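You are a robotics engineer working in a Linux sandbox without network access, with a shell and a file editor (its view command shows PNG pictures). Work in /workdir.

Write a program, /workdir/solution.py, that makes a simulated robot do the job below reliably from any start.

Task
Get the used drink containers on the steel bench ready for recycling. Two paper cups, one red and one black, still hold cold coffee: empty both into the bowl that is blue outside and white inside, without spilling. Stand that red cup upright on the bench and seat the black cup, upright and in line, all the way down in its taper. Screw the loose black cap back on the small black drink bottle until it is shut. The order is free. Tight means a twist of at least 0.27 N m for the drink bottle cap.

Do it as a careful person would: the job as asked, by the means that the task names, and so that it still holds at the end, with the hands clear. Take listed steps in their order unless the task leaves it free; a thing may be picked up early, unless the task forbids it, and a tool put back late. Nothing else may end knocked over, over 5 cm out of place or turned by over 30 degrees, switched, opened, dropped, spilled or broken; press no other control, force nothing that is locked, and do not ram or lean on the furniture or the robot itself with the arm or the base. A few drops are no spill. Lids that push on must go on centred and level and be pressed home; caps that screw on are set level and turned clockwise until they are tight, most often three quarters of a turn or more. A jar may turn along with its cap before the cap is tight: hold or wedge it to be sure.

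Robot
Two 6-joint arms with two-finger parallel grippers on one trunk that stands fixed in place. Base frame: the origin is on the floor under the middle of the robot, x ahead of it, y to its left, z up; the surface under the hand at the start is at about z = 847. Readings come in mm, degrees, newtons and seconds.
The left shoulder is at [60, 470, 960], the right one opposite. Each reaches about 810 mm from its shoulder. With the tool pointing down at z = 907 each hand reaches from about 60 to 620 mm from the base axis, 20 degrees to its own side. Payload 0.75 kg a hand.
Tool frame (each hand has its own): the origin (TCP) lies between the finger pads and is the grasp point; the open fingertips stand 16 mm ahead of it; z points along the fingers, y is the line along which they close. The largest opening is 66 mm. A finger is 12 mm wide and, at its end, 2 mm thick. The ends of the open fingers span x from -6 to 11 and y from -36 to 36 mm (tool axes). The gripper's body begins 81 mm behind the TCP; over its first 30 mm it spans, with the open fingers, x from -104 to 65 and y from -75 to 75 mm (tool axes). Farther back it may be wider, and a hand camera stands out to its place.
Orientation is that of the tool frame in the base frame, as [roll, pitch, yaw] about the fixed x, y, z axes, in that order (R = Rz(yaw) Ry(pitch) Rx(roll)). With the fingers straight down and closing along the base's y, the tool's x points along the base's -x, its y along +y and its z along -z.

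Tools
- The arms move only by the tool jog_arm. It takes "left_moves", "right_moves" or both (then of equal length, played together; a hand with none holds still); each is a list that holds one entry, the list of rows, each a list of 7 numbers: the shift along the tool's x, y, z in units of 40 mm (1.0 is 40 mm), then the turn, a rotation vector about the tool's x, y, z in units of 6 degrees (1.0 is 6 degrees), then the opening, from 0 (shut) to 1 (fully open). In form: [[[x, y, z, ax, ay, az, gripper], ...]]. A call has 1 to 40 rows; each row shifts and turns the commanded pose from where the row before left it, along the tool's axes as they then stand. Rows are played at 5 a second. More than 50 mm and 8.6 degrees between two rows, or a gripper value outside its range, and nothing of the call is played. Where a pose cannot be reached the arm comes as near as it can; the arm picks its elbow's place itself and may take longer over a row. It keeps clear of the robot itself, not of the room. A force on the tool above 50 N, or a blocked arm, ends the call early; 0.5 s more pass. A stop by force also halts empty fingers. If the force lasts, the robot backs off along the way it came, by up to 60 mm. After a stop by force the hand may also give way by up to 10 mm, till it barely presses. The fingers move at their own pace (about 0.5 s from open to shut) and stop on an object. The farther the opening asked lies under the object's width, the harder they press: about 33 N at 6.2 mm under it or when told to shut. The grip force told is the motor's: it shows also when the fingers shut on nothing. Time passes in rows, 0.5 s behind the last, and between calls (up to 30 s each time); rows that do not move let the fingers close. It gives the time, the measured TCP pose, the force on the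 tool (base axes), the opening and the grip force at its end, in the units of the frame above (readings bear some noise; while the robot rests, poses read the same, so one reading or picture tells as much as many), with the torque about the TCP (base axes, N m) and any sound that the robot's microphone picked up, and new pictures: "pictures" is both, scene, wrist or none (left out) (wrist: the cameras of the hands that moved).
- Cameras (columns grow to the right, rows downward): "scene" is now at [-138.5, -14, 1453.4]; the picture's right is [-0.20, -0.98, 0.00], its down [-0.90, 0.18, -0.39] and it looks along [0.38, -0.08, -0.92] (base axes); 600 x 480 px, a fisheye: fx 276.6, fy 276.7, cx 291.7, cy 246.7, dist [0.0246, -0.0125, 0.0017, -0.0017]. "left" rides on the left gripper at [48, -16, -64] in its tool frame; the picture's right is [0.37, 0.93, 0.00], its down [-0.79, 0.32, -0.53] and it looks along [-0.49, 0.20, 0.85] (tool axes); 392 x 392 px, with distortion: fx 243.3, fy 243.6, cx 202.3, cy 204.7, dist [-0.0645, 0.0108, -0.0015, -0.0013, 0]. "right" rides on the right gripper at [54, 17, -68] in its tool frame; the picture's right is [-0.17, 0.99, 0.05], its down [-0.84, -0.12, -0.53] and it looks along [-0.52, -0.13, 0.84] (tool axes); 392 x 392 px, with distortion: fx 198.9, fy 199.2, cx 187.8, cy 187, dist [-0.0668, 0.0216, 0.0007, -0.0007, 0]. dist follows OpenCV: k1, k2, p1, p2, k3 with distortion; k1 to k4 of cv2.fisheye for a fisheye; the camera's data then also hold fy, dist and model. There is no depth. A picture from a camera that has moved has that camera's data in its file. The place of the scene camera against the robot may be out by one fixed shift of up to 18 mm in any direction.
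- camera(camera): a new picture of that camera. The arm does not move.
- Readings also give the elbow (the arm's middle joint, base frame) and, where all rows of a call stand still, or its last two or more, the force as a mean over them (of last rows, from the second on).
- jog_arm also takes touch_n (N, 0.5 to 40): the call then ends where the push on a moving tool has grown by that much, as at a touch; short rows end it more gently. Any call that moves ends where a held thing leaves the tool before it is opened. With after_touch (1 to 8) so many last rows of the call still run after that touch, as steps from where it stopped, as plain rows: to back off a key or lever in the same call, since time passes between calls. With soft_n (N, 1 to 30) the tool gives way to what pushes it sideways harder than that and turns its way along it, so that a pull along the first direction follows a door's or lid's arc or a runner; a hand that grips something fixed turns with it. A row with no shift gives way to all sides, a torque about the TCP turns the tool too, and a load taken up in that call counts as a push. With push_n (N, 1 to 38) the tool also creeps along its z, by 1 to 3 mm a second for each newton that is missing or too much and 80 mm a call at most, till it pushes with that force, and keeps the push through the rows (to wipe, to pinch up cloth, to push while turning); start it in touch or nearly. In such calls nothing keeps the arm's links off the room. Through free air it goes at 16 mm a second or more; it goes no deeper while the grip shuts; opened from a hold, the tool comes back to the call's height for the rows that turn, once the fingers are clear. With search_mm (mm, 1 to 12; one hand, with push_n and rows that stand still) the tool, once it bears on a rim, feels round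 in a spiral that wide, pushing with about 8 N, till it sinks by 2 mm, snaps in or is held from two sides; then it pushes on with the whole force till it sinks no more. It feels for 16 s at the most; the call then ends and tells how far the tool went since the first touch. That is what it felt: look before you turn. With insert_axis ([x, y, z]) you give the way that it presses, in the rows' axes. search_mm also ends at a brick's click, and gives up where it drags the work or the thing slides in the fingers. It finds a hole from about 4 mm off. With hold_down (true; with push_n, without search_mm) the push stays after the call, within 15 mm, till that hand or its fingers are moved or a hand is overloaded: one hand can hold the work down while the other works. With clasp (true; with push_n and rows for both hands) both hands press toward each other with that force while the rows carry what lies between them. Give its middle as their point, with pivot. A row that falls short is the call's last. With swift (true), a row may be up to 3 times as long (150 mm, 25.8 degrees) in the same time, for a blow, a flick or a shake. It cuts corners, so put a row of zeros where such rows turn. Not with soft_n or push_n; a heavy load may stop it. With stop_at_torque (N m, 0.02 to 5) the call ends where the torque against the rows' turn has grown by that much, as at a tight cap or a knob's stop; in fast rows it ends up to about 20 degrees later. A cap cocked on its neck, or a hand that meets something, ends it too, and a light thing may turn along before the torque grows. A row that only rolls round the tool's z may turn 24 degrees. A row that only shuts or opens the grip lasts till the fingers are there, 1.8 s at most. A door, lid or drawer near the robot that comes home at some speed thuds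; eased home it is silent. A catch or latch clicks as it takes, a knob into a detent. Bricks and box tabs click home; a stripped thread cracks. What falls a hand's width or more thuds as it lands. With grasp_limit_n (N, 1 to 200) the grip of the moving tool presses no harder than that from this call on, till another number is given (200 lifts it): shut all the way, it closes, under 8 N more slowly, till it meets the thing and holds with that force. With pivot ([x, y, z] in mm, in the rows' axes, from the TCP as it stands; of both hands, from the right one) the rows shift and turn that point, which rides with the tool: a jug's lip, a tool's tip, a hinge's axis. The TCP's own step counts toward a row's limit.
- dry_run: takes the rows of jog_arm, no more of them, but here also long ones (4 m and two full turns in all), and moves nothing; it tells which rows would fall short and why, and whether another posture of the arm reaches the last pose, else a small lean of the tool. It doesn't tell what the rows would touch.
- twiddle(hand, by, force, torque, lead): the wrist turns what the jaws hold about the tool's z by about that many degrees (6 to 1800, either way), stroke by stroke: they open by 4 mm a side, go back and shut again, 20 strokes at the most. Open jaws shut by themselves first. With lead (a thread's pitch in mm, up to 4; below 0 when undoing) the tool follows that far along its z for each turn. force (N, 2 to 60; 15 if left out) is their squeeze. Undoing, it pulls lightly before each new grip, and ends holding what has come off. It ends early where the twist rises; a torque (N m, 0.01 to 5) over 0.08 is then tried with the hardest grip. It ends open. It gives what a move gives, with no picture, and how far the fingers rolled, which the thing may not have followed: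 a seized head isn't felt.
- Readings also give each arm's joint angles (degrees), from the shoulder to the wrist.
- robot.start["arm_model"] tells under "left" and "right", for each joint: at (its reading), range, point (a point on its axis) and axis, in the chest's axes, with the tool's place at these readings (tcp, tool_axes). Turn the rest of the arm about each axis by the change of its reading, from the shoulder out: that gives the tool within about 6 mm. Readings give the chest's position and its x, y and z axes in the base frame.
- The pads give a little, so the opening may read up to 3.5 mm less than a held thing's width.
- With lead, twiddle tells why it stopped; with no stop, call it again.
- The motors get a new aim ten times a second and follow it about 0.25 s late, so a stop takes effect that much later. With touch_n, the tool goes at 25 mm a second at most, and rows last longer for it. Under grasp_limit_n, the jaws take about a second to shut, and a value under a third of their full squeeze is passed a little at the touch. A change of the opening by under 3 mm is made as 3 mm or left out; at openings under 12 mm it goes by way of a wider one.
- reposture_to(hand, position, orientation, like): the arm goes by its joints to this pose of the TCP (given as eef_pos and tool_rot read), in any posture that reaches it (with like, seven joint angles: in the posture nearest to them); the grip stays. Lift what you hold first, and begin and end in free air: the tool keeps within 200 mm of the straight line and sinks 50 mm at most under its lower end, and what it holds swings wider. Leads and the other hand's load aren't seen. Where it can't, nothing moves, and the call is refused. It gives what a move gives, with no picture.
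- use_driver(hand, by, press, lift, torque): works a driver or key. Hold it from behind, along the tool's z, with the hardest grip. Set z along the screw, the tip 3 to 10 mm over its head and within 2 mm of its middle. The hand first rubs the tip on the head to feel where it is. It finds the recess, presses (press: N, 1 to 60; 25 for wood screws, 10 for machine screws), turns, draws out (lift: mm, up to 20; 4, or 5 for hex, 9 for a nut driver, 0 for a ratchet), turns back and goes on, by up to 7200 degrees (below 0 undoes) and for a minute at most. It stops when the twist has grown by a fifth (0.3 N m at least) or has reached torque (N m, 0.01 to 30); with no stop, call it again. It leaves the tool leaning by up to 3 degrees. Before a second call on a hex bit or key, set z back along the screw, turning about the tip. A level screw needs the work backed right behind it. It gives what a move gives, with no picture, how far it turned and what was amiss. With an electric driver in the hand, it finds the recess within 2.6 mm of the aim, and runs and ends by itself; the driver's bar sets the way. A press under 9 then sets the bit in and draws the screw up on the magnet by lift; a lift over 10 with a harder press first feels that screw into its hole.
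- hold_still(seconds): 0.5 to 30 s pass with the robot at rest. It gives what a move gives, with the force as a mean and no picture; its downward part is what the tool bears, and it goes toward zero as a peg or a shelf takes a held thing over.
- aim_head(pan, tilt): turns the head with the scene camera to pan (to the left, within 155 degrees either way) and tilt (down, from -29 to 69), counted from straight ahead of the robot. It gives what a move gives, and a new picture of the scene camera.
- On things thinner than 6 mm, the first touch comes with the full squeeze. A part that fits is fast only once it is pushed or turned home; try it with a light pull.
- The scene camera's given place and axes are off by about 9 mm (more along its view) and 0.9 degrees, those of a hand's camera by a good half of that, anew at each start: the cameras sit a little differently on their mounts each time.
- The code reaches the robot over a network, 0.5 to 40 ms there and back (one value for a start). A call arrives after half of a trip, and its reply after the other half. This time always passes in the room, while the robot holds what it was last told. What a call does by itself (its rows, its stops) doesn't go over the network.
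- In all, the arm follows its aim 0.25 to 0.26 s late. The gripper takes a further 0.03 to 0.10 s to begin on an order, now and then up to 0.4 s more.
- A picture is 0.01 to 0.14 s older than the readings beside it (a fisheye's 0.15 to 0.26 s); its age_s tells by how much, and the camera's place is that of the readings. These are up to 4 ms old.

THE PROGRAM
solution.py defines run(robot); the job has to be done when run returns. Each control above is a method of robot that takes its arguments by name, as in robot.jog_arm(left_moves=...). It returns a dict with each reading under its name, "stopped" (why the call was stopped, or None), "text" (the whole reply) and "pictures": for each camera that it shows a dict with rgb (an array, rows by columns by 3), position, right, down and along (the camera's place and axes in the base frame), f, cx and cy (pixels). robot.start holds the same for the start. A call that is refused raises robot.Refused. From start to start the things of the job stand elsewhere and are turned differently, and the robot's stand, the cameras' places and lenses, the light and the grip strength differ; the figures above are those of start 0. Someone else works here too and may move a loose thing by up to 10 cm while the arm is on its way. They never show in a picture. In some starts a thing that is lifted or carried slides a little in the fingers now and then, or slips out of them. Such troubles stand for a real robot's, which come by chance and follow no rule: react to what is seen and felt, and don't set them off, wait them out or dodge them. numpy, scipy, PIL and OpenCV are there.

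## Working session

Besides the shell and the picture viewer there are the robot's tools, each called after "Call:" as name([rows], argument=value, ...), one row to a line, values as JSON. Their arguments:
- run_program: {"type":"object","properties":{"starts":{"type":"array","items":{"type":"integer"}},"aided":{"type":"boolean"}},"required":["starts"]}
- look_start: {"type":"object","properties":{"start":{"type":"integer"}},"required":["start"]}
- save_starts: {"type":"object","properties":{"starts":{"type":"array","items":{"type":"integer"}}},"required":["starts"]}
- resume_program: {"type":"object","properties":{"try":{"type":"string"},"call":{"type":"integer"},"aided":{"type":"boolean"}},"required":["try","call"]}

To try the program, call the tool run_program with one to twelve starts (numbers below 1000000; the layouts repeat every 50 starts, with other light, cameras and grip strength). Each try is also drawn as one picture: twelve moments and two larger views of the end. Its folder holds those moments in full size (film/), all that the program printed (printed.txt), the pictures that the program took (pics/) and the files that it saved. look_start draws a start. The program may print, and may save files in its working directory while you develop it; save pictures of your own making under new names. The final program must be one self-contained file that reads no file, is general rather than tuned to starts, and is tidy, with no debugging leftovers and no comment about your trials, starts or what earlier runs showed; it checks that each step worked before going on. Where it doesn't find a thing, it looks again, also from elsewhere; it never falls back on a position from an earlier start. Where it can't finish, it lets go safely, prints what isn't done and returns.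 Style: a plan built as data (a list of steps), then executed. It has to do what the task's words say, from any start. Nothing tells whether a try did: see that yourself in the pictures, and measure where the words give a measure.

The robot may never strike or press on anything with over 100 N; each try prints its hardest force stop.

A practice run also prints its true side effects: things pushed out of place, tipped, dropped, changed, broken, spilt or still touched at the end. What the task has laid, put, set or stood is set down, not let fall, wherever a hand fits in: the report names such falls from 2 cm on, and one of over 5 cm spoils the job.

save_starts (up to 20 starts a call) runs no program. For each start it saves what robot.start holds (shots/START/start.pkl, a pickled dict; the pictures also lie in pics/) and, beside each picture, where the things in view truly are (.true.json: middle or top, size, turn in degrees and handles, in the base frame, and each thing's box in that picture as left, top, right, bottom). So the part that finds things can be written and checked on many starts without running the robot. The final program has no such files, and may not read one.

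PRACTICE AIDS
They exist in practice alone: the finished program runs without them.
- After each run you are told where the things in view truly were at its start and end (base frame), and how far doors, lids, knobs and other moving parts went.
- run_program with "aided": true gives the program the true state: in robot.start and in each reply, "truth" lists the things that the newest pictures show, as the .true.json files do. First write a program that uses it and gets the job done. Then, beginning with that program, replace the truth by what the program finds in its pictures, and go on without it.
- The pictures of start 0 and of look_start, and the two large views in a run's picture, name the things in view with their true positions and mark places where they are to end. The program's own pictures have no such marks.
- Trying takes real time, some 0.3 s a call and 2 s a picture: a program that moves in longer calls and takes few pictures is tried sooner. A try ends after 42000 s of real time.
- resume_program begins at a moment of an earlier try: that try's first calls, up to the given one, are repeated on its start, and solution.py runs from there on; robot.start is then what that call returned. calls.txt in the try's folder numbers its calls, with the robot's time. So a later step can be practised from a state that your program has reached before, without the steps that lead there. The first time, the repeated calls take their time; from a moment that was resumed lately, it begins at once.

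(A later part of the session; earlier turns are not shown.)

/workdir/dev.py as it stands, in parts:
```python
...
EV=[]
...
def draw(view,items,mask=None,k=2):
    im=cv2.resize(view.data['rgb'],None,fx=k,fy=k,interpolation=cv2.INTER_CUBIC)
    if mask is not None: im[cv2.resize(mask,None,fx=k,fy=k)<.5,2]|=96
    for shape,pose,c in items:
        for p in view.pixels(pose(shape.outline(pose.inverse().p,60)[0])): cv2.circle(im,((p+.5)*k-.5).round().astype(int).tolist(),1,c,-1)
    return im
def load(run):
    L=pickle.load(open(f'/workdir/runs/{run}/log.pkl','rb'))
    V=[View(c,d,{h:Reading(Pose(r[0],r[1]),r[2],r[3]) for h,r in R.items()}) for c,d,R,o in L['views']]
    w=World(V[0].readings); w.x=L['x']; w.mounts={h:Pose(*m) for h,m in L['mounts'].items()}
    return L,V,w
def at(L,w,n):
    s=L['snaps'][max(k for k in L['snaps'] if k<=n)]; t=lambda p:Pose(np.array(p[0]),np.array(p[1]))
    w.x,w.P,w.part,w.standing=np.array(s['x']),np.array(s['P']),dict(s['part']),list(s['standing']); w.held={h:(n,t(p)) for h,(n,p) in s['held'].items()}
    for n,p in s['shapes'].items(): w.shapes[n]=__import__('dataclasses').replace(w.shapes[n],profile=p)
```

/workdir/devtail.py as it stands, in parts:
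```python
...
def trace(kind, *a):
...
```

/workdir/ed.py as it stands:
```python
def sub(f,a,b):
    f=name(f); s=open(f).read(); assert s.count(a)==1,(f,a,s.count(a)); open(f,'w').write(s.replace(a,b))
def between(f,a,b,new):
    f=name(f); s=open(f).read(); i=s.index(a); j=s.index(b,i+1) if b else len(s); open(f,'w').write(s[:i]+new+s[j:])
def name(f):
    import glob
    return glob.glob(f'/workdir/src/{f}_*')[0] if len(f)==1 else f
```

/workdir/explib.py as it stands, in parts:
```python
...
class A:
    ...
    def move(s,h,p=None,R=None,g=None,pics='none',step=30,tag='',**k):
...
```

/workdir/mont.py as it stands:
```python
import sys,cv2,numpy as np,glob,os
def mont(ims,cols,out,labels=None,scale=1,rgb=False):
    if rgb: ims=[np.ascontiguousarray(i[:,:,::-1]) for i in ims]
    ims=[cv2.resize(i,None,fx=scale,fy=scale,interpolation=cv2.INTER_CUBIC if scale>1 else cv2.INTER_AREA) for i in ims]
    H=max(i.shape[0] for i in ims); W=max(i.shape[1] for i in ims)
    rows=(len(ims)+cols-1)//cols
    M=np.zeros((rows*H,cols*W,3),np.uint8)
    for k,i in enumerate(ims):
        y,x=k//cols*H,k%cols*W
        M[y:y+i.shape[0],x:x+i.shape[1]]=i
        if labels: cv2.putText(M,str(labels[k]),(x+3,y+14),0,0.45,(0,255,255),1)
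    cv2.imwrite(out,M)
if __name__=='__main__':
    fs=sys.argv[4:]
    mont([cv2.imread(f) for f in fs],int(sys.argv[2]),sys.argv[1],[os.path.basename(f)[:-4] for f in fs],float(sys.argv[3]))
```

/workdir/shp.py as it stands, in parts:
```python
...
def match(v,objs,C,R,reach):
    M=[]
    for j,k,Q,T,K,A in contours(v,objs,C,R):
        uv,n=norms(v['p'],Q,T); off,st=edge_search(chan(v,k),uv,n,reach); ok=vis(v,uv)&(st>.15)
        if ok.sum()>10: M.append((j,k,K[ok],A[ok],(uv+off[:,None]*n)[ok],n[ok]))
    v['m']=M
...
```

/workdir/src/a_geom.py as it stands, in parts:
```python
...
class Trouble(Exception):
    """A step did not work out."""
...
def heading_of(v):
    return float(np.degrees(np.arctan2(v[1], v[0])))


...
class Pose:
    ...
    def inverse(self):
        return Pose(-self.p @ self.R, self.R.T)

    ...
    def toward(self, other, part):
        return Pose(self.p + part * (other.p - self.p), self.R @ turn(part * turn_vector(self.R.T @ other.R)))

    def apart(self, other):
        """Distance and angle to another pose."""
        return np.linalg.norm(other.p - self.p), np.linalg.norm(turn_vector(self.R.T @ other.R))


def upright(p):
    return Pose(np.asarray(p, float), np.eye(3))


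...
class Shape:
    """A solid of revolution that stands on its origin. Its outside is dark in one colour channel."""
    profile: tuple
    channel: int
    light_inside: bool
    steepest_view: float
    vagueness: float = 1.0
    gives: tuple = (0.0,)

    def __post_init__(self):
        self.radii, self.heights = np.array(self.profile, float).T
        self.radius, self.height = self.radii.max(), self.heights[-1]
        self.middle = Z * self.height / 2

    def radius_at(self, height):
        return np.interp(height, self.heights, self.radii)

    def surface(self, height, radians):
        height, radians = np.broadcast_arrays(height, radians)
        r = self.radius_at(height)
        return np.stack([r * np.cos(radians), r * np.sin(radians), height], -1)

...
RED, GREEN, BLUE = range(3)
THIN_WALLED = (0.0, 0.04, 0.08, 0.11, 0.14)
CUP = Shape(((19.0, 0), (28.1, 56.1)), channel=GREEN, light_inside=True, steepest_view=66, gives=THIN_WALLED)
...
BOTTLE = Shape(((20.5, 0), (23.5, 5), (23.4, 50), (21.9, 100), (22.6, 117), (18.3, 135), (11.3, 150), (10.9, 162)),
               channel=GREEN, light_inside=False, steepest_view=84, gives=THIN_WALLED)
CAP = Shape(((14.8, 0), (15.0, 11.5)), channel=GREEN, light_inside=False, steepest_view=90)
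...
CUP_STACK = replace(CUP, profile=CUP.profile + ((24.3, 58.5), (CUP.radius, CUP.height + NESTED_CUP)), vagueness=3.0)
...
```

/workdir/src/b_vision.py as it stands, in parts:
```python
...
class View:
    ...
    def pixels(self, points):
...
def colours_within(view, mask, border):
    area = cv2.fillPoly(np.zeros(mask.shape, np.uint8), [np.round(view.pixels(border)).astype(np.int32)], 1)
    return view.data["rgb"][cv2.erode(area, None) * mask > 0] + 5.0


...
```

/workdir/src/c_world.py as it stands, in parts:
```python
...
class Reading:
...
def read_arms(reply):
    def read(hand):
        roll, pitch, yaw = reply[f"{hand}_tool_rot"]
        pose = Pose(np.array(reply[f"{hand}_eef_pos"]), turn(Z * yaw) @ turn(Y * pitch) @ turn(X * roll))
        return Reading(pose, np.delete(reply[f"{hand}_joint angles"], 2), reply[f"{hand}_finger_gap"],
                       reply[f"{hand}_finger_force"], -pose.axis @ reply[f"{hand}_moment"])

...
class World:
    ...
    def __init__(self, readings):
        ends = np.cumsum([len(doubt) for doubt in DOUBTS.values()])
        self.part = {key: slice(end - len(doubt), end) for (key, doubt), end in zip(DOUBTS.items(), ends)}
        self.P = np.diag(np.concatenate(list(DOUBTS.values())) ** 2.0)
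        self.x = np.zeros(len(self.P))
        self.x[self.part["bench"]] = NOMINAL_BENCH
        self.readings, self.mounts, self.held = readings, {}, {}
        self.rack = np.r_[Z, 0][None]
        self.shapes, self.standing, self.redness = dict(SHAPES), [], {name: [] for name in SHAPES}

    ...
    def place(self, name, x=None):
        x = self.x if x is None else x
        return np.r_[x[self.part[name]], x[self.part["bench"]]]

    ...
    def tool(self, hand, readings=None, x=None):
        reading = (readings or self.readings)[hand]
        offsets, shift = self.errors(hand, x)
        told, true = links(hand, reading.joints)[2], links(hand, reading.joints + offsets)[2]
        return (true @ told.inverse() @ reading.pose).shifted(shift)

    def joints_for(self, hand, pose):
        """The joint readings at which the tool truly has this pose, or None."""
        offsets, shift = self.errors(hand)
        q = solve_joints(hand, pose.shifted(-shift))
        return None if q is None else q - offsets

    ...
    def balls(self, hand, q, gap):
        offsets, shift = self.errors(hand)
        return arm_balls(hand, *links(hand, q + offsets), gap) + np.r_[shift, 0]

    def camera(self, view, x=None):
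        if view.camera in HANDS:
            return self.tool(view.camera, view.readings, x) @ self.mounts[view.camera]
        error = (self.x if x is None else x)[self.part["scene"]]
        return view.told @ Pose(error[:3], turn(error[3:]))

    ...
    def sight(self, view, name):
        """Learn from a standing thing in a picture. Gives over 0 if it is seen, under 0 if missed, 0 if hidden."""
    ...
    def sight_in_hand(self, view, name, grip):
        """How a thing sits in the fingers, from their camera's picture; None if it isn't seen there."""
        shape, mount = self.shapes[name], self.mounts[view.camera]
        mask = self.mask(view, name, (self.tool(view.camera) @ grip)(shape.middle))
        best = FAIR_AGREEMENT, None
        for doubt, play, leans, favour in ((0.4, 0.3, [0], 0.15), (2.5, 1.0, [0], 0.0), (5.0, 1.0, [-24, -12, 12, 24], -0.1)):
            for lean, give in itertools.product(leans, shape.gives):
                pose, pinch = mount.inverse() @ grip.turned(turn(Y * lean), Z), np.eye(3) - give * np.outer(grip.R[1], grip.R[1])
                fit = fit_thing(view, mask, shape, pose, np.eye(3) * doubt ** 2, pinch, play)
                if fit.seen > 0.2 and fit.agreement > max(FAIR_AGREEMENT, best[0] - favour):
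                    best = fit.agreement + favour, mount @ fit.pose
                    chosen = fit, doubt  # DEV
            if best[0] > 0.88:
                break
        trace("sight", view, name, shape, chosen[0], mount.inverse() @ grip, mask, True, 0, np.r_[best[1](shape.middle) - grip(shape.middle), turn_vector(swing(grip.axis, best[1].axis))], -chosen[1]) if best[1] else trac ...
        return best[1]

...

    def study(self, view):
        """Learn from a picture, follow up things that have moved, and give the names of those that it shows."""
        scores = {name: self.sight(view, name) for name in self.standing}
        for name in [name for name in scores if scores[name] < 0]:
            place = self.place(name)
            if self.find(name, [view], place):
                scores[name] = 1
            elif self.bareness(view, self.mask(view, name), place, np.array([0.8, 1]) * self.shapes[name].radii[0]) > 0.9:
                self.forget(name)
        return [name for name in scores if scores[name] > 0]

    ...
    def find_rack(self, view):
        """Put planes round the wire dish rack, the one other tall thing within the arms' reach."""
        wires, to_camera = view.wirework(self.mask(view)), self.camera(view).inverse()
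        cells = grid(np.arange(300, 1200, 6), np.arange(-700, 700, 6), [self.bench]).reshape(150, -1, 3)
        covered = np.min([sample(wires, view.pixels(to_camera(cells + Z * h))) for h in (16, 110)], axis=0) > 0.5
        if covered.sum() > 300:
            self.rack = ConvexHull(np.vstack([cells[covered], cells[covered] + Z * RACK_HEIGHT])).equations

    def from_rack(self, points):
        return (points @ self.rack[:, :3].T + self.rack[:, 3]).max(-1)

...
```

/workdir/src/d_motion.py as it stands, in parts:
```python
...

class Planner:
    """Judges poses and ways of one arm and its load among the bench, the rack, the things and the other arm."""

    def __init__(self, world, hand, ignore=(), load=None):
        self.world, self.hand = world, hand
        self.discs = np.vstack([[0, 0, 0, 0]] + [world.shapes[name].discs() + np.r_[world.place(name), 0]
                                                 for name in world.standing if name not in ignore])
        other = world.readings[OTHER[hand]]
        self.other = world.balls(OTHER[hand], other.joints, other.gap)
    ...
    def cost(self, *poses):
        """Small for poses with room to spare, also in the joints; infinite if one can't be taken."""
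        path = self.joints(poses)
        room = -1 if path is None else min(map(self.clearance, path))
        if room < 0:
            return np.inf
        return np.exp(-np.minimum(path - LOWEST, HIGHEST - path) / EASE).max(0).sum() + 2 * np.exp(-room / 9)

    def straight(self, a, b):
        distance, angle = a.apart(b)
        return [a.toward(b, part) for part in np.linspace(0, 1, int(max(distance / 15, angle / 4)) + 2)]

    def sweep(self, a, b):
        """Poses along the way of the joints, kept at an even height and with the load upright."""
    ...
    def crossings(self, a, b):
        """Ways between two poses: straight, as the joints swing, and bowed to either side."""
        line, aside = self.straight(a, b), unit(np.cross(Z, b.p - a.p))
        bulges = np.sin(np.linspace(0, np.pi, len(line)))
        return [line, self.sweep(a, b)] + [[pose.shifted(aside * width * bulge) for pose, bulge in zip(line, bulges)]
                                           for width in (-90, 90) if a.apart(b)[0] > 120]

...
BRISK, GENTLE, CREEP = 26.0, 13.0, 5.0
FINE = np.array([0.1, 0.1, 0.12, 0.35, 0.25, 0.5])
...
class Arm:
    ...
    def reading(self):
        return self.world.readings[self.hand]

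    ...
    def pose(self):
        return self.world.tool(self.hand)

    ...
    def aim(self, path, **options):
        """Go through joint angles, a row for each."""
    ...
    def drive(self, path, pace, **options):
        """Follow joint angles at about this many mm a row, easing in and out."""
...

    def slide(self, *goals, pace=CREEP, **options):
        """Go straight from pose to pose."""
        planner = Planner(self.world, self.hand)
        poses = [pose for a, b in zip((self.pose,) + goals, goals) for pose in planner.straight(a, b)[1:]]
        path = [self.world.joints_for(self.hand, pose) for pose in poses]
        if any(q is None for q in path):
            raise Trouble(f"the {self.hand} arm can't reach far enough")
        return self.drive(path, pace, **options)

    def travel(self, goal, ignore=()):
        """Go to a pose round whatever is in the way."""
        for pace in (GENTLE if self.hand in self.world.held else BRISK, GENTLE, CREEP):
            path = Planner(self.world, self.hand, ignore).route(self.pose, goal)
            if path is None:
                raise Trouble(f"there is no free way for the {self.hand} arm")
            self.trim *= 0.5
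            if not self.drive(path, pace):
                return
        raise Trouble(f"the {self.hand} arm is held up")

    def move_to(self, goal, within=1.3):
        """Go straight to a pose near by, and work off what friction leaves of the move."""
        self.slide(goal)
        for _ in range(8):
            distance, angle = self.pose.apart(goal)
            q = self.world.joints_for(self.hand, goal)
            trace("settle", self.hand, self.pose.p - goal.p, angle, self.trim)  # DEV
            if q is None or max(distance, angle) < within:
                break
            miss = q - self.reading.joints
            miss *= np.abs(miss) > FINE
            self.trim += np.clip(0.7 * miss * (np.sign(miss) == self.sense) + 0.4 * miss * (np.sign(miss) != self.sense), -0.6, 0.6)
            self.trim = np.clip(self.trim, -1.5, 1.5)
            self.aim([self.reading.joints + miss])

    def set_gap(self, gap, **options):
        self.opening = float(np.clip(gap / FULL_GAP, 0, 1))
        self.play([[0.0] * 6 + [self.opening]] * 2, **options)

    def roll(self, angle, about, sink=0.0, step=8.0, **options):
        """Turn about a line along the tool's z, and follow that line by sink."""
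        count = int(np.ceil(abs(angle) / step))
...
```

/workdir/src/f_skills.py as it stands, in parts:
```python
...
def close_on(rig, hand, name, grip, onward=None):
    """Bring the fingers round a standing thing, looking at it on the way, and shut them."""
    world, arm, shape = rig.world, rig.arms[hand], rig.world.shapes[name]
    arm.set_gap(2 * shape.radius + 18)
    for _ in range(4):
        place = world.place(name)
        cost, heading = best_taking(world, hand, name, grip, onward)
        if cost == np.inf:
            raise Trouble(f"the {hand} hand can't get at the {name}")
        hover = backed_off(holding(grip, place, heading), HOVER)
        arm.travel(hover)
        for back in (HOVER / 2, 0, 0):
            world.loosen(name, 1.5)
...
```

```bash
cd /workdir && ls runs/029_start67; grep -E " t1(5[6-9]|6[0-9]) |STEP|Trouble" runs/029_start67/out.txt | cut -c1-210 | head -30; python3 - <<'E'
import pickle
L=pickle.load(open('/workdir/runs/029_start67/log.pkl','rb'))
for c,a,R in L['calls']:
    if 'clock' in R and 158<R['clock']<172: print(R['clock'],[(t['name'][5:10],t['centre'],t['tilt']) for t in R['truth'] if 'fork' in t['name'] or 'paper' in t['name']])
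E
```

```text
calls.txt
film
film.png
log.pkl
out.txt
pics
printed.txt
solution.py
STEP 0 find the things
STEP 19 empty the red cup
STEP 46 stand the red cup on the bench
STEP 57 empty the black cup
STEP 87 put the black cup in the red one
  c90 t156 w205/25  l 13r  z966.9 F [ 1.0 -2.6  5.6] gap 41.60 3.40  
  c93 t157 w207/25  l 1r  z965.9 F [  5.3 -14.3  -3.1] gap 41.60 3.20  
  c94 t158 w208/25  l 1r  z966.9 F [  6.0 -13.8  -2.6] gap 41.60 3.40  
  c95 t158 w209/25  l 1r  z967.1 F [ 3.0 -6.0 -5.4] gap 41.60 3.60  
  c96 t159 w210/25  l 1r  z968.8 F [  6.0 -16.1  -0.8] gap 41.60 3.40  
  c97 t162 w214/25  l 10r  z934.3 F [ 1.3 -2.2  5.5] gap 41.60 3.90  
  c99 t164 w240/26  l 2r  z933.9 F [-2.3  5.4 -2.0] gap 65.80 0.10  TEXT heard: thud
  c100 t166 w331/26  l 8r  z989.3 F [ 1.9  0.6 -8.5] gap 65.80 0.00  TEXT heard: thud, thud
STEP 100 press the black cup home
  c102 t167 w378/26  l 2r  z989.5 F [ 1.5  0.4 -8.0] gap 65.80 0.10  
  c103 t168 w384/26  l 1r  z991.0 F [ 0.6  0.4 -8.1] gap 65.80 0.00  
  c105 t168 w406/26  l 1r  z991.3 F [ 1.1 -2.1  4.8] gap 65.80 0.10  
  c107 t169 w427/26  l 1r  z990.4 F [-1.1  1.4  3.3] gap 65.80 0.00  
 Trouble the red cup keeps evading the left hand
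STEP 120 press the black cup home
 Trouble the red cup keeps evading the left hand
STEP 140 press the black cup home
 Trouble the red cup keeps evading the left hand
STEP 160 set the cap on the bottle
STEP 217 seating right
STEP 239 tighten the cap
STEP 256 stand the bottle near its old place
STEP 288 check the result
158.5 [('paper', [396.0, 84.0, 885.0], 0), ('paper', [396.0, 84.0, 953.0], 1), ('fork', [487.0, 254.0, 866.0], 0)]
159.3 [('paper', [396.0, 84.0, 885.0], 0), ('paper', [397.0, 83.0, 954.0], 1), ('fork', [487.0, 254.0, 866.0], 0)]
161.8 [('paper', [397.0, 84.0, 885.0], 0), ('paper', [398.0, 84.0, 920.0], 1), ('fork', [487.0, 254.0, 866.0], 0)]
163.7 [('paper', [392.0, -87.0, 880.0], 83), ('paper', [247.0, 978.0, 1352.0], 95), ('fork', [485.0, 237.0, 869.0], 21)]
165.8 [('paper', [401.0, -873.0, 29.0], 83), ('paper', [-965.0, 2135.0, 29.0], 82), ('fork', [466.0, 156.0, 866.0], 0)]
166.8 [('paper', [401.0, -873.0, 29.0], 83), ('paper', [-964.0, 2135.0, 29.0], 83), ('fork', [466.0, 156.0, 866.0], 0)]
167.6 [('paper', [401.0, -873.0, 29.0], 83), ('paper', [-964.0, 2134.0, 29.0], 83), ('fork', [466.0, 156.0, 866.0], 0)]
168.4 [('paper', [401.0, -873.0, 29.0], 83), ('paper', [-964.0, 2134.0, 29.0], 83), ('fork', [466.0, 156.0, 866.0], 0)]
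169.2 [('paper', [401.0, -873.0, 29.0], 83), ('paper', [-964.0, 2134.0, 29.0], 83), ('fork', [466.0, 156.0, 866.0], 0)]
170.0 [('paper', [401.0, -873.0, 29.0], 83), ('paper', [-964.0, 2134.0, 29.0], 83), ('fork', [466.0, 156.0, 866.0], 0)]
170.8 [('paper', [401.0, -873.0, 29.0], 83), ('paper', [-964.0, 2134.0, 29.0], 83), ('fork', [466.0, 156.0, 866.0], 0)]
171.7 [('paper', [401.0, -873.0, 29.0], 83), ('paper', [-964.0, 2134.0, 29.0], 83), ('fork', [466.0, 156.0, 866.0], 0)]
```

```bash
cd /workdir && python3 - <<'E'
import re,glob,numpy as np
np.set_printoptions(precision=1,suppress=True,linewidth=200)
S=[]
for f in sorted(glob.glob('runs/02[189]*/out.txt')):
    cur=[]
    for l in open(f):
        m=re.match(r'\s+settle (\w+) \[(.*?)\] ([\d.]+)',l)
        if m: cur.append(np.linalg.norm([float(x) for x in m[2].split()]))
        elif cur and not re.search(r' 1r ',l): S.append((f[5:-8],cur)); cur=[]
for k in range(8):
    d=np.array([s[k] for f,s in S if len(s)>k and 'start2'!=f[4:] and 'start52'!=f[4:]]); print(k,len(d),np.percentile(d,[50,90,99,100]))
for f,s in S:
    if max(s)>6.5: print(f,np.array(s))
E
```

```text
0 453 [ 2.2  6.8 11.8 13.4]
1 338 [ 1.8  3.6  6.3 10.6]
2 256 [ 1.5  2.7  3.7 10.3]
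3 173 [ 1.6  2.6  4.6 10.5]
4 127 [ 1.6  2.7  4.1 10.1]
5 93 [1.7 2.8 4.5 9.8]
6 66 [1.5 2.5 5.9 9.8]
7 50 [1.5 2.3 6.3 9.8]
021_start11 [10.   3.6  1.6  1.5  1.5  1.5  1.5  1.5]
021_start11 [6.9 0.4]
021_start11 [7.  2.8 0.6]
021_start11 [6.8 1.4 1.5 1.3]
021_start11 [8.3 2.8 1.5 0.9]
021_start11 [9.  1.4 1.4 1. ]
021_start11 [10.1  3.8  1.3]
021_start11 [7.1 1.8 1.1]
021_start11 [6.6 1.7 1.6 2.1 0.6]
021_start11 [6.6 3.  2.5 2.2 2.3 1.1]
021_start11 [7.5 1.5 1.8 2.6 1.8 1.9 2.4 1.2]
021_start11 [6.9 1.5 2.3 2.1 1.2]
021_start2 [9.4 4.3 1.1]
021_start2 [7.9 3.9 1.2]
021_start2 [9.9 9.7 9.5 9.3 9.3 9.2 8.3 8.4]
021_start2 [28.9 28.6 28.5 28.5 27.9 27.8 27.8 27.7]
021_start2 [26.9 26.9 27.  27.  26.9 26.9 26.9 26.9]
021_start2 [10.6  5.1  2.8  2.6  1.8  1.4  1.3  2.3]
021_start2 [29.7 29.8 30. ]
021_start2 [30.  30.  30.  29.9 29.4]
021_start2 [8.6 8.5 8.5 8.2 8.7 8.8 8.8 8.8]
021_start2 [7.8 7.8 7.8 7.8 7.8 7.8 7.8 7.8]
021_start2 [8.3 2.1 0.9]
021_start2 [8.1 8.1 7.9 8.  8.8 8.8 8.8 8.8]
021_start2 [7.9 7.9 7.9 7.9 7.9 7.9 7.9 7.9]
021_start22 [13.   5.9  1.7  1.4  1.3  1.4  2.4  1.5]
021_start22 [7.  1.4 0.9]
021_start22 [6.8 2.4 0.5]
021_start22 [6.9 2.8 0.4]
021_start22 [6.6 1.3]
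021_start22 [9.  2.9 1.2]
021_start22 [8.7 3.4 1.4 1.1]
021_start5 [12.6  3.5  3.1  1. ]
021_start5 [7.1 2.4 2.3 1.8 1.1]
021_start5 [8.1 0.9]
021_start5 [7.5 4.  0.8]
021_start5 [8.4 3.2 2.5 2.7 1.5 1.3 1.2]
021_start5 [7.3 1.4 0.9]
021_start5 [7.8 2.5 2.3 2.3 2.  0.5]
021_start5 [7.6 4.7 3.5 1.8 1.5 0.5]
021_start5 [8.3 4.3 2.5 2.5 2.8 2.4 0.6]
021_start5 [9.9 6.5 4.4 2.8 1.6 1.8 1.3]
021_start5 [8.2 2.6 0.8]
021_start5 [6.6 2.9 1.7 1.8 2.4 1.3]
021_start5 [12.4  4.4  2.2  1.7  1.2]
021_start5 [8.6 3.5 0.9]
021_start5 [6.6 2.1 0.5]
021_start5 [11.7  5.2  1.4  1.5  3.   0.4]
021_start5 [8.  2.  2.1 3.1 2.2 2.4 2.  2. ]
021_start5 [7.  2.6 1.4 2.4 1.5 3.3 1. ]
021_start5 [6.6 2.6 1.5 1.4 3.1 4.  2.4 2.2]
021_start5 [7.2 2.5 0.4]
021_start5 [6.9 3.3 0.5]
021_start6 [10.3  3.8  1.6  0.8]
021_start6 [7.2 2.8 1. ]
021_start6 [6.5 2.5 1.6 1.3]
021_start6 [8.3 5.8 1.3]
021_start6 [7.6 2.3 2.  2.4 1.3]
021_start6 [7.2 3.2 2.4 1.4 1.2]
021_start6 [6.6 1.5 1.1]
021_start6 [11.9  5.2  1. ]
021_start6 [6.7 3.5 1.4 1. ]
021_start6 [11.4  5.8  1.4  1.1]
021_start6 [11.2  4.5  1.3  1.9  1.7  1.8  2.3  1.4]
021_start6 [6.7 3.8 1.1]
021_start9 [9.8 4.  2.9 1.3]
021_start9 [7.1 7.9 0.9]
029_start52 [15.3 15.  14.9 14.8 14.4 13.9 13.7 13.7]
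029_start52 [15.5 15.8 15.7 15.7 15.7 15.7 16.  16. ]
029_start52 [14.7 14.8 14.9 14.9 14.9 14.9 14.9 14.9]
029_start52 [8.3 7.9 4.9 4.  3.2 1.3]
029_start52 [6.7 6.7 6.7 6.7 7.1 7.3 5.2 4.6]
029_start60 [10.9 10.6 10.3 10.5 10.1  9.8  9.8  9.8]
029_start60 [13.4  9.9  2.4  1.6  2.6  1.5  1.5  1.5]
```

```bash
cd /workdir && n=$(grep -nE "settle \w+ \[.*(10\.[0-9])" runs/029_start60/out.txt | head -1 | cut -d: -f1); grep -nE "STEP|Trouble" runs/029_start60/out.txt | cut -c1-80;  grep -nE "settle \w+ \[[^]]*(10\.[0-9]| 9\.[0-9]|-9\.[0-9])" runs/029_start60/out.txt | cut -c1-100
```

```text
1:STEP 0 find the things
160:STEP 19 empty the red cup
214:STEP 43 stand the red cup on the bench
244:STEP 59 empty the black cup
301:STEP 84 put the black cup in the red one
330:STEP 98 press the black cup home
371: Trouble the red cup keeps evading the right hand
374:STEP 118 press the black cup home
415: Trouble the red cup keeps evading the right hand
418:STEP 138 press the black cup home
459: Trouble the red cup keeps evading the right hand
462:STEP 158 set the cap on the bottle
649:STEP 250 seating right
685:STEP 271 tighten the cap
703:STEP 286 stand the bottle near its old place
816:STEP 343 check the result
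486:    settle right [ 1.3 -1.2 10.8] 1.11 [ 0.0 -0.2 -0.1  0.3  0.1 -0.1]
488:    settle right [ 2.3 -0.5 10.3] 1.83 [ 0.1  0.4  0.0  0.3 -0.0 -0.1]
490:    settle right [ 2.3 -0.4 10.0] 1.92 [ 0.2  0.9  0.2  0.1 -0.0  0.5]
492:    settle right [ 2.6 -0.2 10.2] 1.90 [ 0.2  1.4  0.5  0.1 -0.0  1.1]
494:    settle right [ 2.5 -0.3  9.8] 1.98 [ 0.2  1.5  0.6 -0.1 -0.0  1.5]
496:    settle right [ 2.2 -0.1  9.6] 2.01 [ 0.2  1.5  0.7 -0.1 -0.0  1.5]
498:    settle right [ 2.2 -0.1  9.6] 2.01 [ 0.2  1.5  0.9 -0.1 -0.0  1.5]
500:    settle right [ 2.0 -0.1  9.6] 2.01 [ 0.2  1.5  1.0 -0.1  0.1  1.5]
520:    settle right [-1.4  0.5 -9.8] 1.17 [ 0.1  0.4  0.1  0.5 -0.0  0.2]
```

```bash
cd /workdir && sed -n '462,488p;500,520p' runs/029_start60/out.txt | sed 's/  */ /g' | cut -c1-150; python3 - <<'E'
from dev import *
L,V,w=load('029_start60')
for n in (172,):
    at(L,w,n)
    R=[c[2] for c in L['calls'] if 'clock' in c[2]][sorted(L['snaps']).index(max(k for k in L['snaps'] if k<=n))-1]
    w.readings=read_arms(R); at(L,w,19); w.find_rack([v for v in V if v.camera=='scene'][0]); at(L,w,n)
    q=w.readings['right'].joints; b=w.balls('right',q,66); print(R['clock'],w.tool('right').p,heading_of(w.tool('right').axis),(w.from_rack(b[:,:3])-b[:,3]).round(), (b[:,2]-b[:,3]-w.bench).round())
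    print([(t['name'],t.get('centre'),t.get('tilt')) for t in R['truth']])
E
```

```text
STEP 158 set the cap on the bottle
 c159 picture v60 scene
 sight v60 scene bowl ag 0.89 seen 1.00 chi 0 [ 0.4 0.1 -1.8 1.1 0.4 -0.4] 
 sight v60 scene bottle ag 0.99 seen 0.96 chi 0 [ 0.3 -0.9 0.7 -0.8 0.1 -0.1] 
 sight v60 scene red cup ag 0.38 seen 1.00 chi 9 [ 7.2 -12.4 -1.6 -0.6 -2.8 3.0] MISS
 sight v60 scene cap ag 1.00 seen 1.00 chi 1 [ 0.5 1.9 -0.1 0.3 -0.9 1.0] 
 shift 3.08 bottle right [ 300.0 -125.0 843.7]
 c160 t216 w615/28 r 2r z1154.7 F [-0.3 -0.4 4.5] gap 66.10 0.10 
 c161 t220 w621/29 r 17r z986.8 F [-18.7 -3.5 -1.8] gap 66.10 0.10 
 c162 picture v61 right
 sight v61 right bowl ag 0.87 seen 0.76 chi 1 [ 2.3 -2.5 -0.6 1.8 -0.4 -0.6] 
 sight v61 right bottle ag 0.85 seen 0.84 chi 7 [-2.7 2.7 -2.3 -3.9 0.8 -0.3] 
 c163 t222 w633/29 r 10r z963.9 F [-19.4 -5.8 0.8] gap 66.10 0.10 
 settle right [-0.2 -1.6 -3.0] 0.72 [0.0 0.0 0.0 0.0 0.0 0.0]
 c164 t223 w635/29 r 1r z965.3 F [-6.0 -2.1 2.6] gap 66.10 0.00 
 settle right [ 1.2 -0.6 -1.6] 0.48 [ 0.0 0.0 -0.1 0.3 0.0 0.2]
 c165 t224 w645/29 r 1r z965.5 F [ 0.6 -1.6 -8.0] gap 66.10 0.00 
 settle right [ 1.6 -0.5 -1.4] 0.91 [ 0.0 -0.1 -0.1 0.3 0.0 0.2]
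 c166 t225 w646/29 r 1r z965.7 F [-1.9 0.0 -9.3] gap 66.10 0.30 
 settle right [-0.1 0.4 -1.2] 0.44 [ 0.0 -0.2 -0.1 0.3 0.1 -0.1]
 c167 picture v62 right
 sight v62 right bowl ag 0.82 seen 0.76 chi 1 [ 1.2 -1.6 -1.6 1.7 -0.3 -0.6] 
 sight v62 right bottle ag 0.72 seen 0.81 chi 1 [-0.3 1.2 -2.2 -1.5 0.3 -0.1] 
 c168 t227 w658/29 r 10r z955.9 F [-21.8 -10.2 7.7] gap 65.50 0.10 
 settle right [ 1.3 -1.2 10.8] 1.11 [ 0.0 -0.2 -0.1 0.3 0.1 -0.1]
 c169 t228 w660/29 r 1r z955.5 F [-1.7 -3.3 19.5] gap 65.10 0.00 
 settle right [ 2.3 -0.5 10.3] 1.83 [ 0.1 0.4 0.0 0.3 -0.0 -0.1]
 settle right [ 2.0 -0.1 9.6] 2.01 [ 0.2 1.5 1.0 -0.1 0.1 1.5]
 c176 t233 w669/29 r 1r z954.9 F [ 2.2 -1.1 21.3] gap 66.10 0.00 
 c177 picture v63 right
 sight v63 right bowl ag 0.86 seen 0.70 chi 1 [ 0.4 -0.8 -2.8 1.6 -0.2 -0.5] 
 sight v63 right bottle ag 0.52 seen 0.72 chi 2 [ 0.0 -0.2 -3.7 1.1 -0.2 0.2] MISS
 sight v63 right bottle ag 0.44 seen 1.00 chi 57 [ 5.3 11.5 15.9 -1.8 0.3 0.4] MISS
 sight v63 right bottle ag 0.31 seen 1.00 chi 15 [ 1.3 7.2 -3.8 -1.8 0.3 0.3] MISS
 c178 t235 w681/29 r 8r z962.8 F [19.4 4.7 -2.7] gap 66.10 0.10 
 c179 picture v64 scene
 sight v64 scene bowl ag 0.89 seen 1.00 chi 0 [ 0.2 -0.3 -1.2 1.2 0.3 -0.4] 
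 sight v64 scene bottle ag 0.99 seen 0.96 chi 0 [-1.2 -0.4 0.2 -0.8 -0.1 0.2] 
 sight v64 scene red cup ag 0.41 seen 1.00 chi 8 [ 6.9 -12.2 -1.1 -0.7 -2.8 3.0] MISS
 sight v64 scene cap ag 1.00 seen 1.00 chi 1 [ 0.6 1.9 -0.2 0.2 -0.6 0.7] 
 c180 t236 w697/29 r 1r z971.6 F [-1.3 1.0 -8.0] gap 66.10 0.10 
 c181 picture v65 right
 sight v65 right bowl ag 0.88 seen 0.81 chi 0 [ 0.1 -0.8 -0.2 1.6 -0.4 -0.8] 
 sight v65 right bottle ag 0.79 seen 0.91 chi 4 [-0.4 1.1 -2.4 -3.1 0.7 -0.3] 
 c182 t239 w706/29 r 9r z953.9 F [-18.6 -6.6 0.8] gap 66.10 0.10 
 settle right [ -4.0 -1.0 -12.8] 2.19 [ 0.1 0.8 0.5 -0.1 0.2 0.8]
 c183 t240 w707/29 r 1r z957.0 F [-2.0 -1.0 -7.8] gap 66.10 0.10 
 settle right [-1.4 0.5 -9.8] 1.17 [ 0.1 0.4 0.1 0.5 -0.0 0.2]
230.2 [ 586.0 -184.1  957.0] 67.90568113658018 [ -6.0  -9.0 -13.0 -18.0 -13.0  65.0  67.0  69.0  73.0  76.0  26.0  43.0  25.0  42.0  29.0  41.0  56.0  61.0  83.0  88.0   3.0  19.0   4.0  19.0  31.0  36.0  59.0  64.0  85.0  90.0  45.0  47.0  70.0
  31.0  55.0  78.0 117.0 156.0 196.0 236.0 275.0 315.0 315.0 345.0 376.0 407.0 437.0 468.0 498.0 529.0] [101.0 104.0 109.0 115.0 122.0  98.0 102.0 106.0 112.0 119.0 161.0 177.0 160.0 176.0 159.0 176.0 158.0 175.0 158.0 174.0 138.0 154.0 137.0 153.0 136.0 152.0 135.0 152.0 134.0 151.0  93.0 181.0 204.0
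 166.0 189.0 205.0 222.0 238.0 254.0 270.0 286.0 302.0 302.0 271.0 240.0 209.0 178.0 146.0 115.0  84.0]
[('used paper cup', [-1521.0, -4905.0, 16.0], 83), ('used bowl', [556.0, -20.0, 876.0], 0), ('steel bench top', None, None), ('used paper cup', [514.0, -926.0, 16.0], 83), ('empty drink bottle', [588.0, -178.0, 923.0], 0), ('dish rack', [795.0, -203.0, 901.0], 0), ('drink bottle cap', [377.0, -206.0, 848.0], 0), ('used teaspoon', [670.0, 270.0, 850.0], 0)]
```

```bash
cd /workdir
python3 - <<'E'
from ed import *
# leans
sub('b','''    gives: tuple = (0.0,)

''','''    gives: tuple = (0.0,)
    swings: tuple = (-24, -12, 12, 24)

''')
sub('b','''steepest_view=84, gives=THIN_WALLED)''','''steepest_view=84, gives=THIN_WALLED, swings=(0,))''')
sub('c','''        for doubt, play, leans, favour in ((0.4, 0.3, [0], 0.15), (2.5, 1.0, [0], 0.0), (5.0, 1.0, [-24, -12, 12, 24], -0.1)):
''','''        for doubt, play, leans, favour in ((0.4, 0.3, [0], 0.15), (2.5, 1.0, [0], 0.0), (5.0, 1.0, shape.swings, -0.1)):
''')
# blocked
sub('c','''        self.rack = np.r_[Z, 0][None]
''','''        self.rack, self.blocked = np.r_[Z, 0][None], []
''')
sub('d','''        if room < 0:
            return np.inf
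''','''        if room < 0 or any(max(a.apart(b)) < 15 for a in poses for b in self.world.blocked):
            return np.inf
''')
between('d','''    def move_to(self, goal''','''    def set_gap''','''    def move_to(self, goal, within=1.3):
        """Go straight to a pose near by, and work off what friction leaves of the move."""
        start = self.pose
        self.slide(goal)
        for corrections in range(8):
            distance, angle = self.pose.apart(goal)
            trace("settle", self.hand, self.pose.p - goal.p, angle, self.trim)  # DEV
            if max(distance, angle) < within:
                break
            if corrections >= 2 and distance > 6.5:
                self.world.blocked.append(goal)
                self.trim = np.zeros(6)
                self.slide(start)
                raise Trouble(f"something is in the way of the {self.hand} hand")
            miss = self.world.joints_for(self.hand, goal) - self.reading.joints
            miss *= np.abs(miss) > FINE
            gain = np.where(np.sign(miss) == self.sense, 0.7, 0.4)
            self.trim = np.clip(self.trim + np.clip(gain * miss, -0.6, 0.6), -1.5, 1.5)
            self.aim([self.reading.joints + miss])

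''')
# laden guard
sub('f','''    arm.set_gap(2 * shape.radius + 18)
    for _ in range(4):''','''    if arm.engaged:
        raise Trouble(f"the {hand} hand isn't free")
    arm.set_gap(2 * shape.radius + 18)
    for _ in range(4):''')
sub('c','''    def study(self, view):''','''    def coffee_in(self, view, name, pose):
        """The share of a cup's mouth in which a picture shows coffee."""
        mask, mouth = self.mask(view, name, pose(CUP.middle)), CUP.surface(CUP.height, np.arange(0, 2 * np.pi, 0.3))
        shades = colours_within(view, mask, self.camera(view).inverse()(pose(mouth * [0.8, 0.8, 1])))[:, RED]
        trace("coffee", len(shades), np.percentile(shades, [5, 25, 50, 90]) if len(shades) else 0)  # DEV
        return np.mean(shades < 0.35 * np.percentile(shades, 90)) if len(shades) > 20 else 0.0

    def study(self, view):''')
E
grep -n "engaged" src/*.py | cut -c1-150
```

```text
src/d_motion.py:152:        self.engaged = None
src/f_skills.py:82:            arm.engaged = name
src/f_skills.py:91:        arm.engaged = None
src/f_skills.py:129:    name, arm.engaged = arm.engaged, None
src/h_bottle.py:130:    hand = next((hand for hand in HANDS if rig.arms[hand].engaged == "cap"), None)
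src/h_bottle.py:138:        rig.arms[hand].engaged = "cap"
src/i_plan.py:7:    for hand in sorted(HANDS, key=lambda hand: (hand in rig.world.held, rig.arms[hand].engaged == "bottle")):
src/i_plan.py:12:                elif rig.arms[hand].engaged:Traceback (most recent call last):
  File "<stdin>", line 3, in <module>
  File "/workdir/ed.py", line 2, in sub
    f=name(f); s=open(f).read(); assert s.count(a)==1,(f,a,s.count(a)); open(f,'w').write(s.replace(a,b))
                                        ^^^^^^^^^^^^^
AssertionError: ('/workdir/src/b_vision.py', '    gives: tuple = (0.0,)\n\n', 0)
```

```bash
cd /workdir && python3 - <<'E'
from ed import *
# leans
sub('a','''    gives: tuple = (0.0,)

''','''    gives: tuple = (0.0,)
    swings: tuple = (-24, -12, 12, 24)

''')
sub('a','''steepest_view=84, gives=THIN_WALLED)''','''steepest_view=84, gives=THIN_WALLED, swings=(0,))''')
sub('c','''        for doubt, play, leans, favour in ((0.4, 0.3, [0], 0.15), (2.5, 1.0, [0], 0.0), (5.0, 1.0, [-24, -12, 12, 24], -0.1)):
''','''        for doubt, play, leans, favour in ((0.4, 0.3, [0], 0.15), (2.5, 1.0, [0], 0.0), (5.0, 1.0, shape.swings, -0.1)):
''')
# blocked
sub('c','''        self.rack = np.r_[Z, 0][None]
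''','''        self.rack, self.blocked = np.r_[Z, 0][None], []
''')
sub('d','''        if room < 0:
            return np.inf
''','''        if room < 0 or any(max(a.apart(b)) < 15 for a in poses for b in self.world.blocked):
            return np.inf
''')
between('d','''    def move_to(self, goal''','''    def set_gap''','''    def move_to(self, goal, within=1.3):
        """Go straight to a pose near by, and work off what friction leaves of the move."""
        start = self.pose
        self.slide(goal)
        for corrections in range(8):
            distance, angle = self.pose.apart(goal)
            trace("settle", self.hand, self.pose.p - goal.p, angle, self.trim)  # DEV
            if max(distance, angle) < within:
                break
            if corrections >= 2 and distance > 6.5:
                self.world.blocked.append(goal)
                self.trim = np.zeros(6)
                self.slide(start)
                raise Trouble(f"something is in the way of the {self.hand} hand")
            miss = self.path_through([goal])[0] - self.reading.joints
            miss *= np.abs(miss) > FINE
            gain = np.where(np.sign(miss) == self.sense, 0.7, 0.4)
            self.trim = np.clip(self.trim + np.clip(gain * miss, -0.6, 0.6), -1.5, 1.5)
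            self.aim([self.reading.joints + miss])

''')
between('d','''    def slide(self, *goals''','''    def travel''','''    def path_through(self, poses):
        path = [self.world.joints_for(self.hand, pose) for pose in poses]
        if any(q is None for q in path):
            raise Trouble(f"the {self.hand} arm can't reach far enough")
        return path

    def slide(self, *goals, pace=CREEP, **options):
        """Go straight from pose to pose."""
        poses = [pose for a, b in zip((self.pose,) + goals, goals) for pose in straight(a, b)[1:]]
        return self.drive(self.path_through(poses), pace, **options)

''')
sub('d','''    def straight(self, a, b):
        distance, angle = a.apart(b)
        return [a.toward(b, part) for part in np.linspace(0, 1, int(max(distance / 15, angle / 4)) + 2)]

''','')
sub('d','''class Planner:''','''def straight(a, b):
    distance, angle = a.apart(b)
    return [a.toward(b, part) for part in np.linspace(0, 1, int(max(distance / 15, angle / 4)) + 2)]


class Planner:''')
f=name('d'); s=open(f).read().replace('self.straight(','straight('); open(f,'w').write(s)
# laden guard
sub('f','''    arm.set_gap(2 * shape.radius + 18)
    for _ in range(4):''','''    if arm.engaged:
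        raise Trouble(f"the {hand} hand isn't free")
    arm.set_gap(2 * shape.radius + 18)
    for _ in range(4):''')
sub('c','''    def study(self, view):''','''    def coffee_in(self, view, name, pose):
        """The share of a cup's mouth in which a picture shows coffee."""
        mask, mouth = self.mask(view, name, pose(CUP.middle)), CUP.surface(CUP.height, np.arange(0, 2 * np.pi, 0.3))
        shades = colours_within(view, mask, self.camera(view).inverse()(pose(mouth * [0.8, 0.8, 1])))[:, RED]
        return np.mean(shades < 0.35 * np.percentile(shades, 90)) if len(shades) > 20 else 0.0

    def study(self, view):''')
E
cat > t_coffee.py <<'E'
from dev import *
import os
ims=[];lab=[]
for r in ['021_start3','021_start4','021_start9','028_start11','028_start14','028_start21','028_start31','028_start5','028_start7','016_start1']:
    L,V,w=load(r); txt=open(f'runs/{r}/out.txt').read()
    P=[(int(a),int(b),c) for a,b,c in re.findall(r'c(\d+) picture v(\d+) (\w+)',txt)]
    steps=[int(a) for a in re.findall(r'STEP (\d+) (?:empty|set the cap)',txt)]
    row=[]
    for c,i,cam in P:
        if cam!='scene' or len(row)>=6: continue
        at(L,w,c); v=V[i]; w.readings=v.readings
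        held=[(n,w.tool(h)@g) for h,(n,g) in w.held.items() if 'cup' in n]
        if not held and not (c-1 in steps and 'red cup' in w.standing): continue
        n,pose=held[0] if held else ('red cup',upright(w.place('red cup')+Z*(w.shapes['red cup'].height-CUP.height)))
        x,y=v.pixels(w.camera(v).inverse()(pose(Z*45))).astype(int)
        row.append((v.data['rgb'][y-28:y+28,x-28:x+28],'%.2f'%w.coffee_in(v,n,pose)))
    row+=[(np.zeros((56,56,3),np.uint8),'')]*(6-len(row)); ims+=[a for a,b in row]; lab+=[b for a,b in row]
mont(ims,12,'tmp/a.png',lab,2.7,rgb=True)
E
python3 t_coffee.py
```

```text
(no output)
```

View /workdir/tmp/a.png

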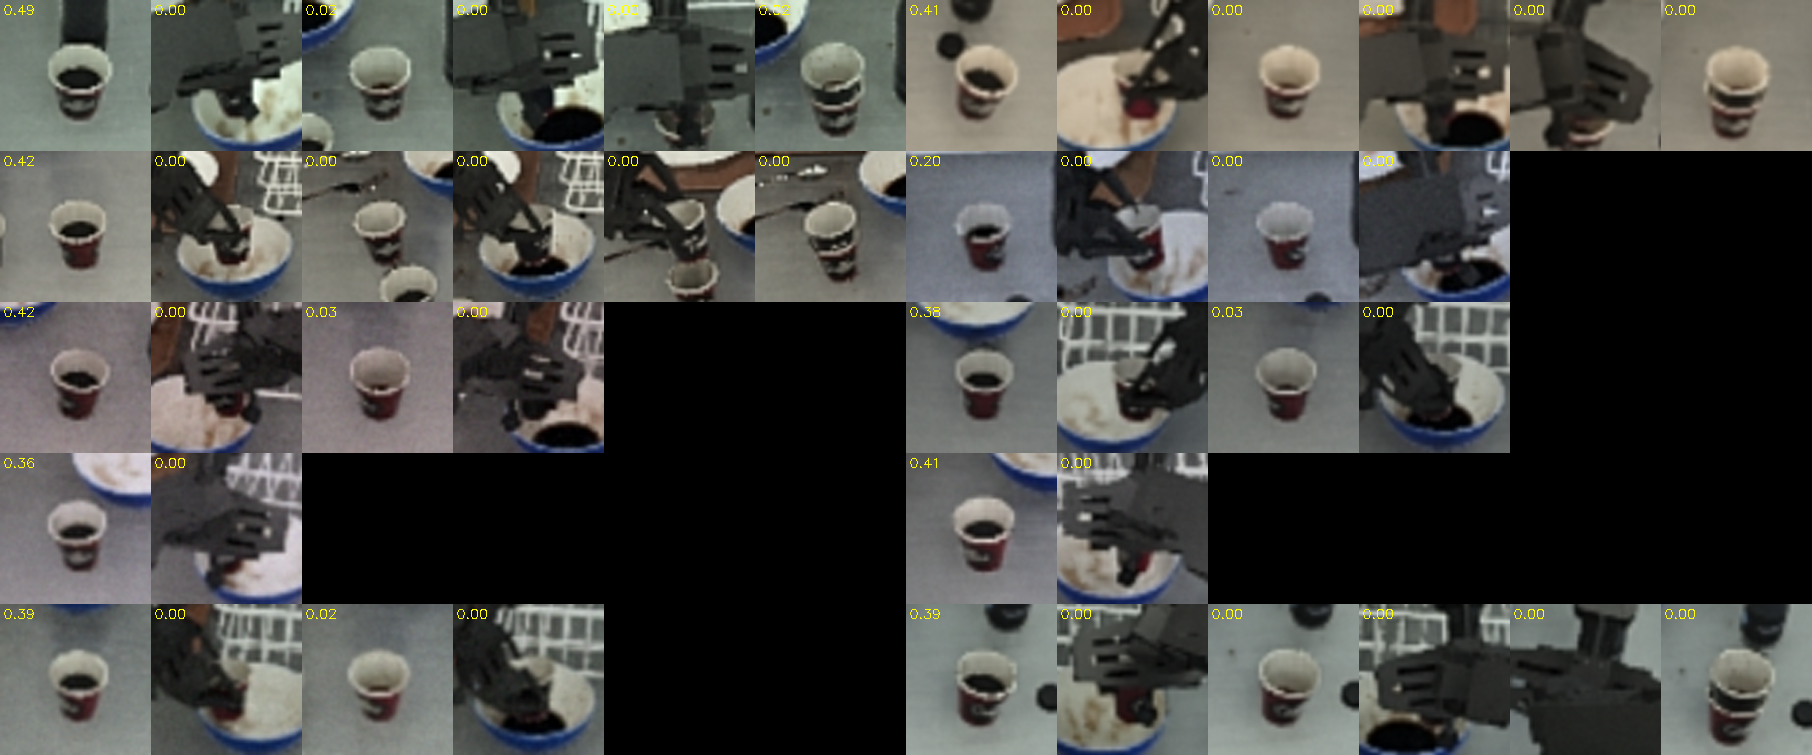

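```bash
cd /workdir && cat > t_stack.py <<'E'
from dev import *
ims=[];lab=[]
for r in sys.argv[1:]:
    L,V,w=load(r); txt=open(f'runs/{r}/out.txt').read()
    P=[(int(a),int(b),c) for a,b,c in re.findall(r'c(\d+) picture v(\d+) (\w+)',txt)]
    k=0; out=[]
    for c,i,cam in P:
        at(L,w,c); v=V[i]; w.readings=v.readings
        if w.shapes['red cup'].height<60 or 'red cup' not in w.standing: continue
        w.shapes['red cup']=CUP_STACK; EV.clear(); s=w.sight(v,'red cup'); e=[e for e in EV if e[0]=='sight']
        if not e: continue
        e=e[0]; out.append(f'{cam[0]}{e[4].agreement:.2f}{"" if e[7] else "U"}/{e[10]:.0f}')
        if (cam=='scene') and k<1 or (cam!='scene' and len(out)==1):
            k+=cam=='scene'; K=6 if cam=='scene' else 1; im=draw(v,[(CUP_STACK,e[5],(0,255,0)),(CUP_STACK,e[4].pose,(255,0,0))],k=K)
            x,y=(v.pixels(e[5](Z*45))*K).astype(int); ims.append(im[max(y-150,0):y+150,max(x-150,0):x+150]); lab.append(out[-1])
    print(r,*out)
mont(ims,6,'tmp/a.png',lab,rgb=True)
E
python3 t_stack.py 021_start3 021_start4 021_start9 029_start52 016_start1 016_start8
```

```text
021_start3 l0.66/1 s0.54/0 r0.83/0 r0.88/0 r0.82/1 r0.78/1 s0.54/0 l0.86/3 l0.84/4 s0.55/0
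021_start4 l0.53/1 s0.45/1 r0.88/1 r0.87/1 r0.89/1 r0.86/0 s0.44/1
021_start9 l0.51/0 s0.57/1 r0.91/9 r0.91/3 s0.56/11 r0.95/1 r0.91/1 l0.59/0 l0.52/0 l0.51/0 s0.47/11
029_start52 l0.64/0 l0.82/1 l0.91/0 l0.89/0 l0.84/1 s0.72/1 r0.85/1 r0.87/1 s0.71/1 s0.72/1 s0.70/1 s0.71/1 s0.71/1 s0.71/1 s0.71/1 s0.71/1 s0.71/1 s0.71/1 s0.70/1 s0.71/1 s0.71/1
016_start1 r0.83/1 s0.53/0 r0.82/0 r0.82/1 s0.54/1 r0.52U/0 r0.68/0 l0.93/3 l0.85/9 s0.55/0 l0.90/4 l0.87/11 s0.49/0 l0.88/2 l0.88/10 s0.55/1 l0.90/3 l0.82/8 s0.51/0 l0.90/3 l0.80/7 s0.54/1 l0.93/3 l0.78/5 s0.55/0
016_start8 l0.81/0 s0.56/0 r0.89/1 s0.54/0 r0.95/1 r0.85/0 l0.69/1 r1.00/1 s0.55/0 s0.56/0 s0.56/0 l0.84/0 l0.93/2 l0.92/1 l0.92/1 s0.53/0 l0.57/1 l0.55/1 r0.76/0 r0.78/1 r0.74/1 s0.53/0 s0.53/0
```

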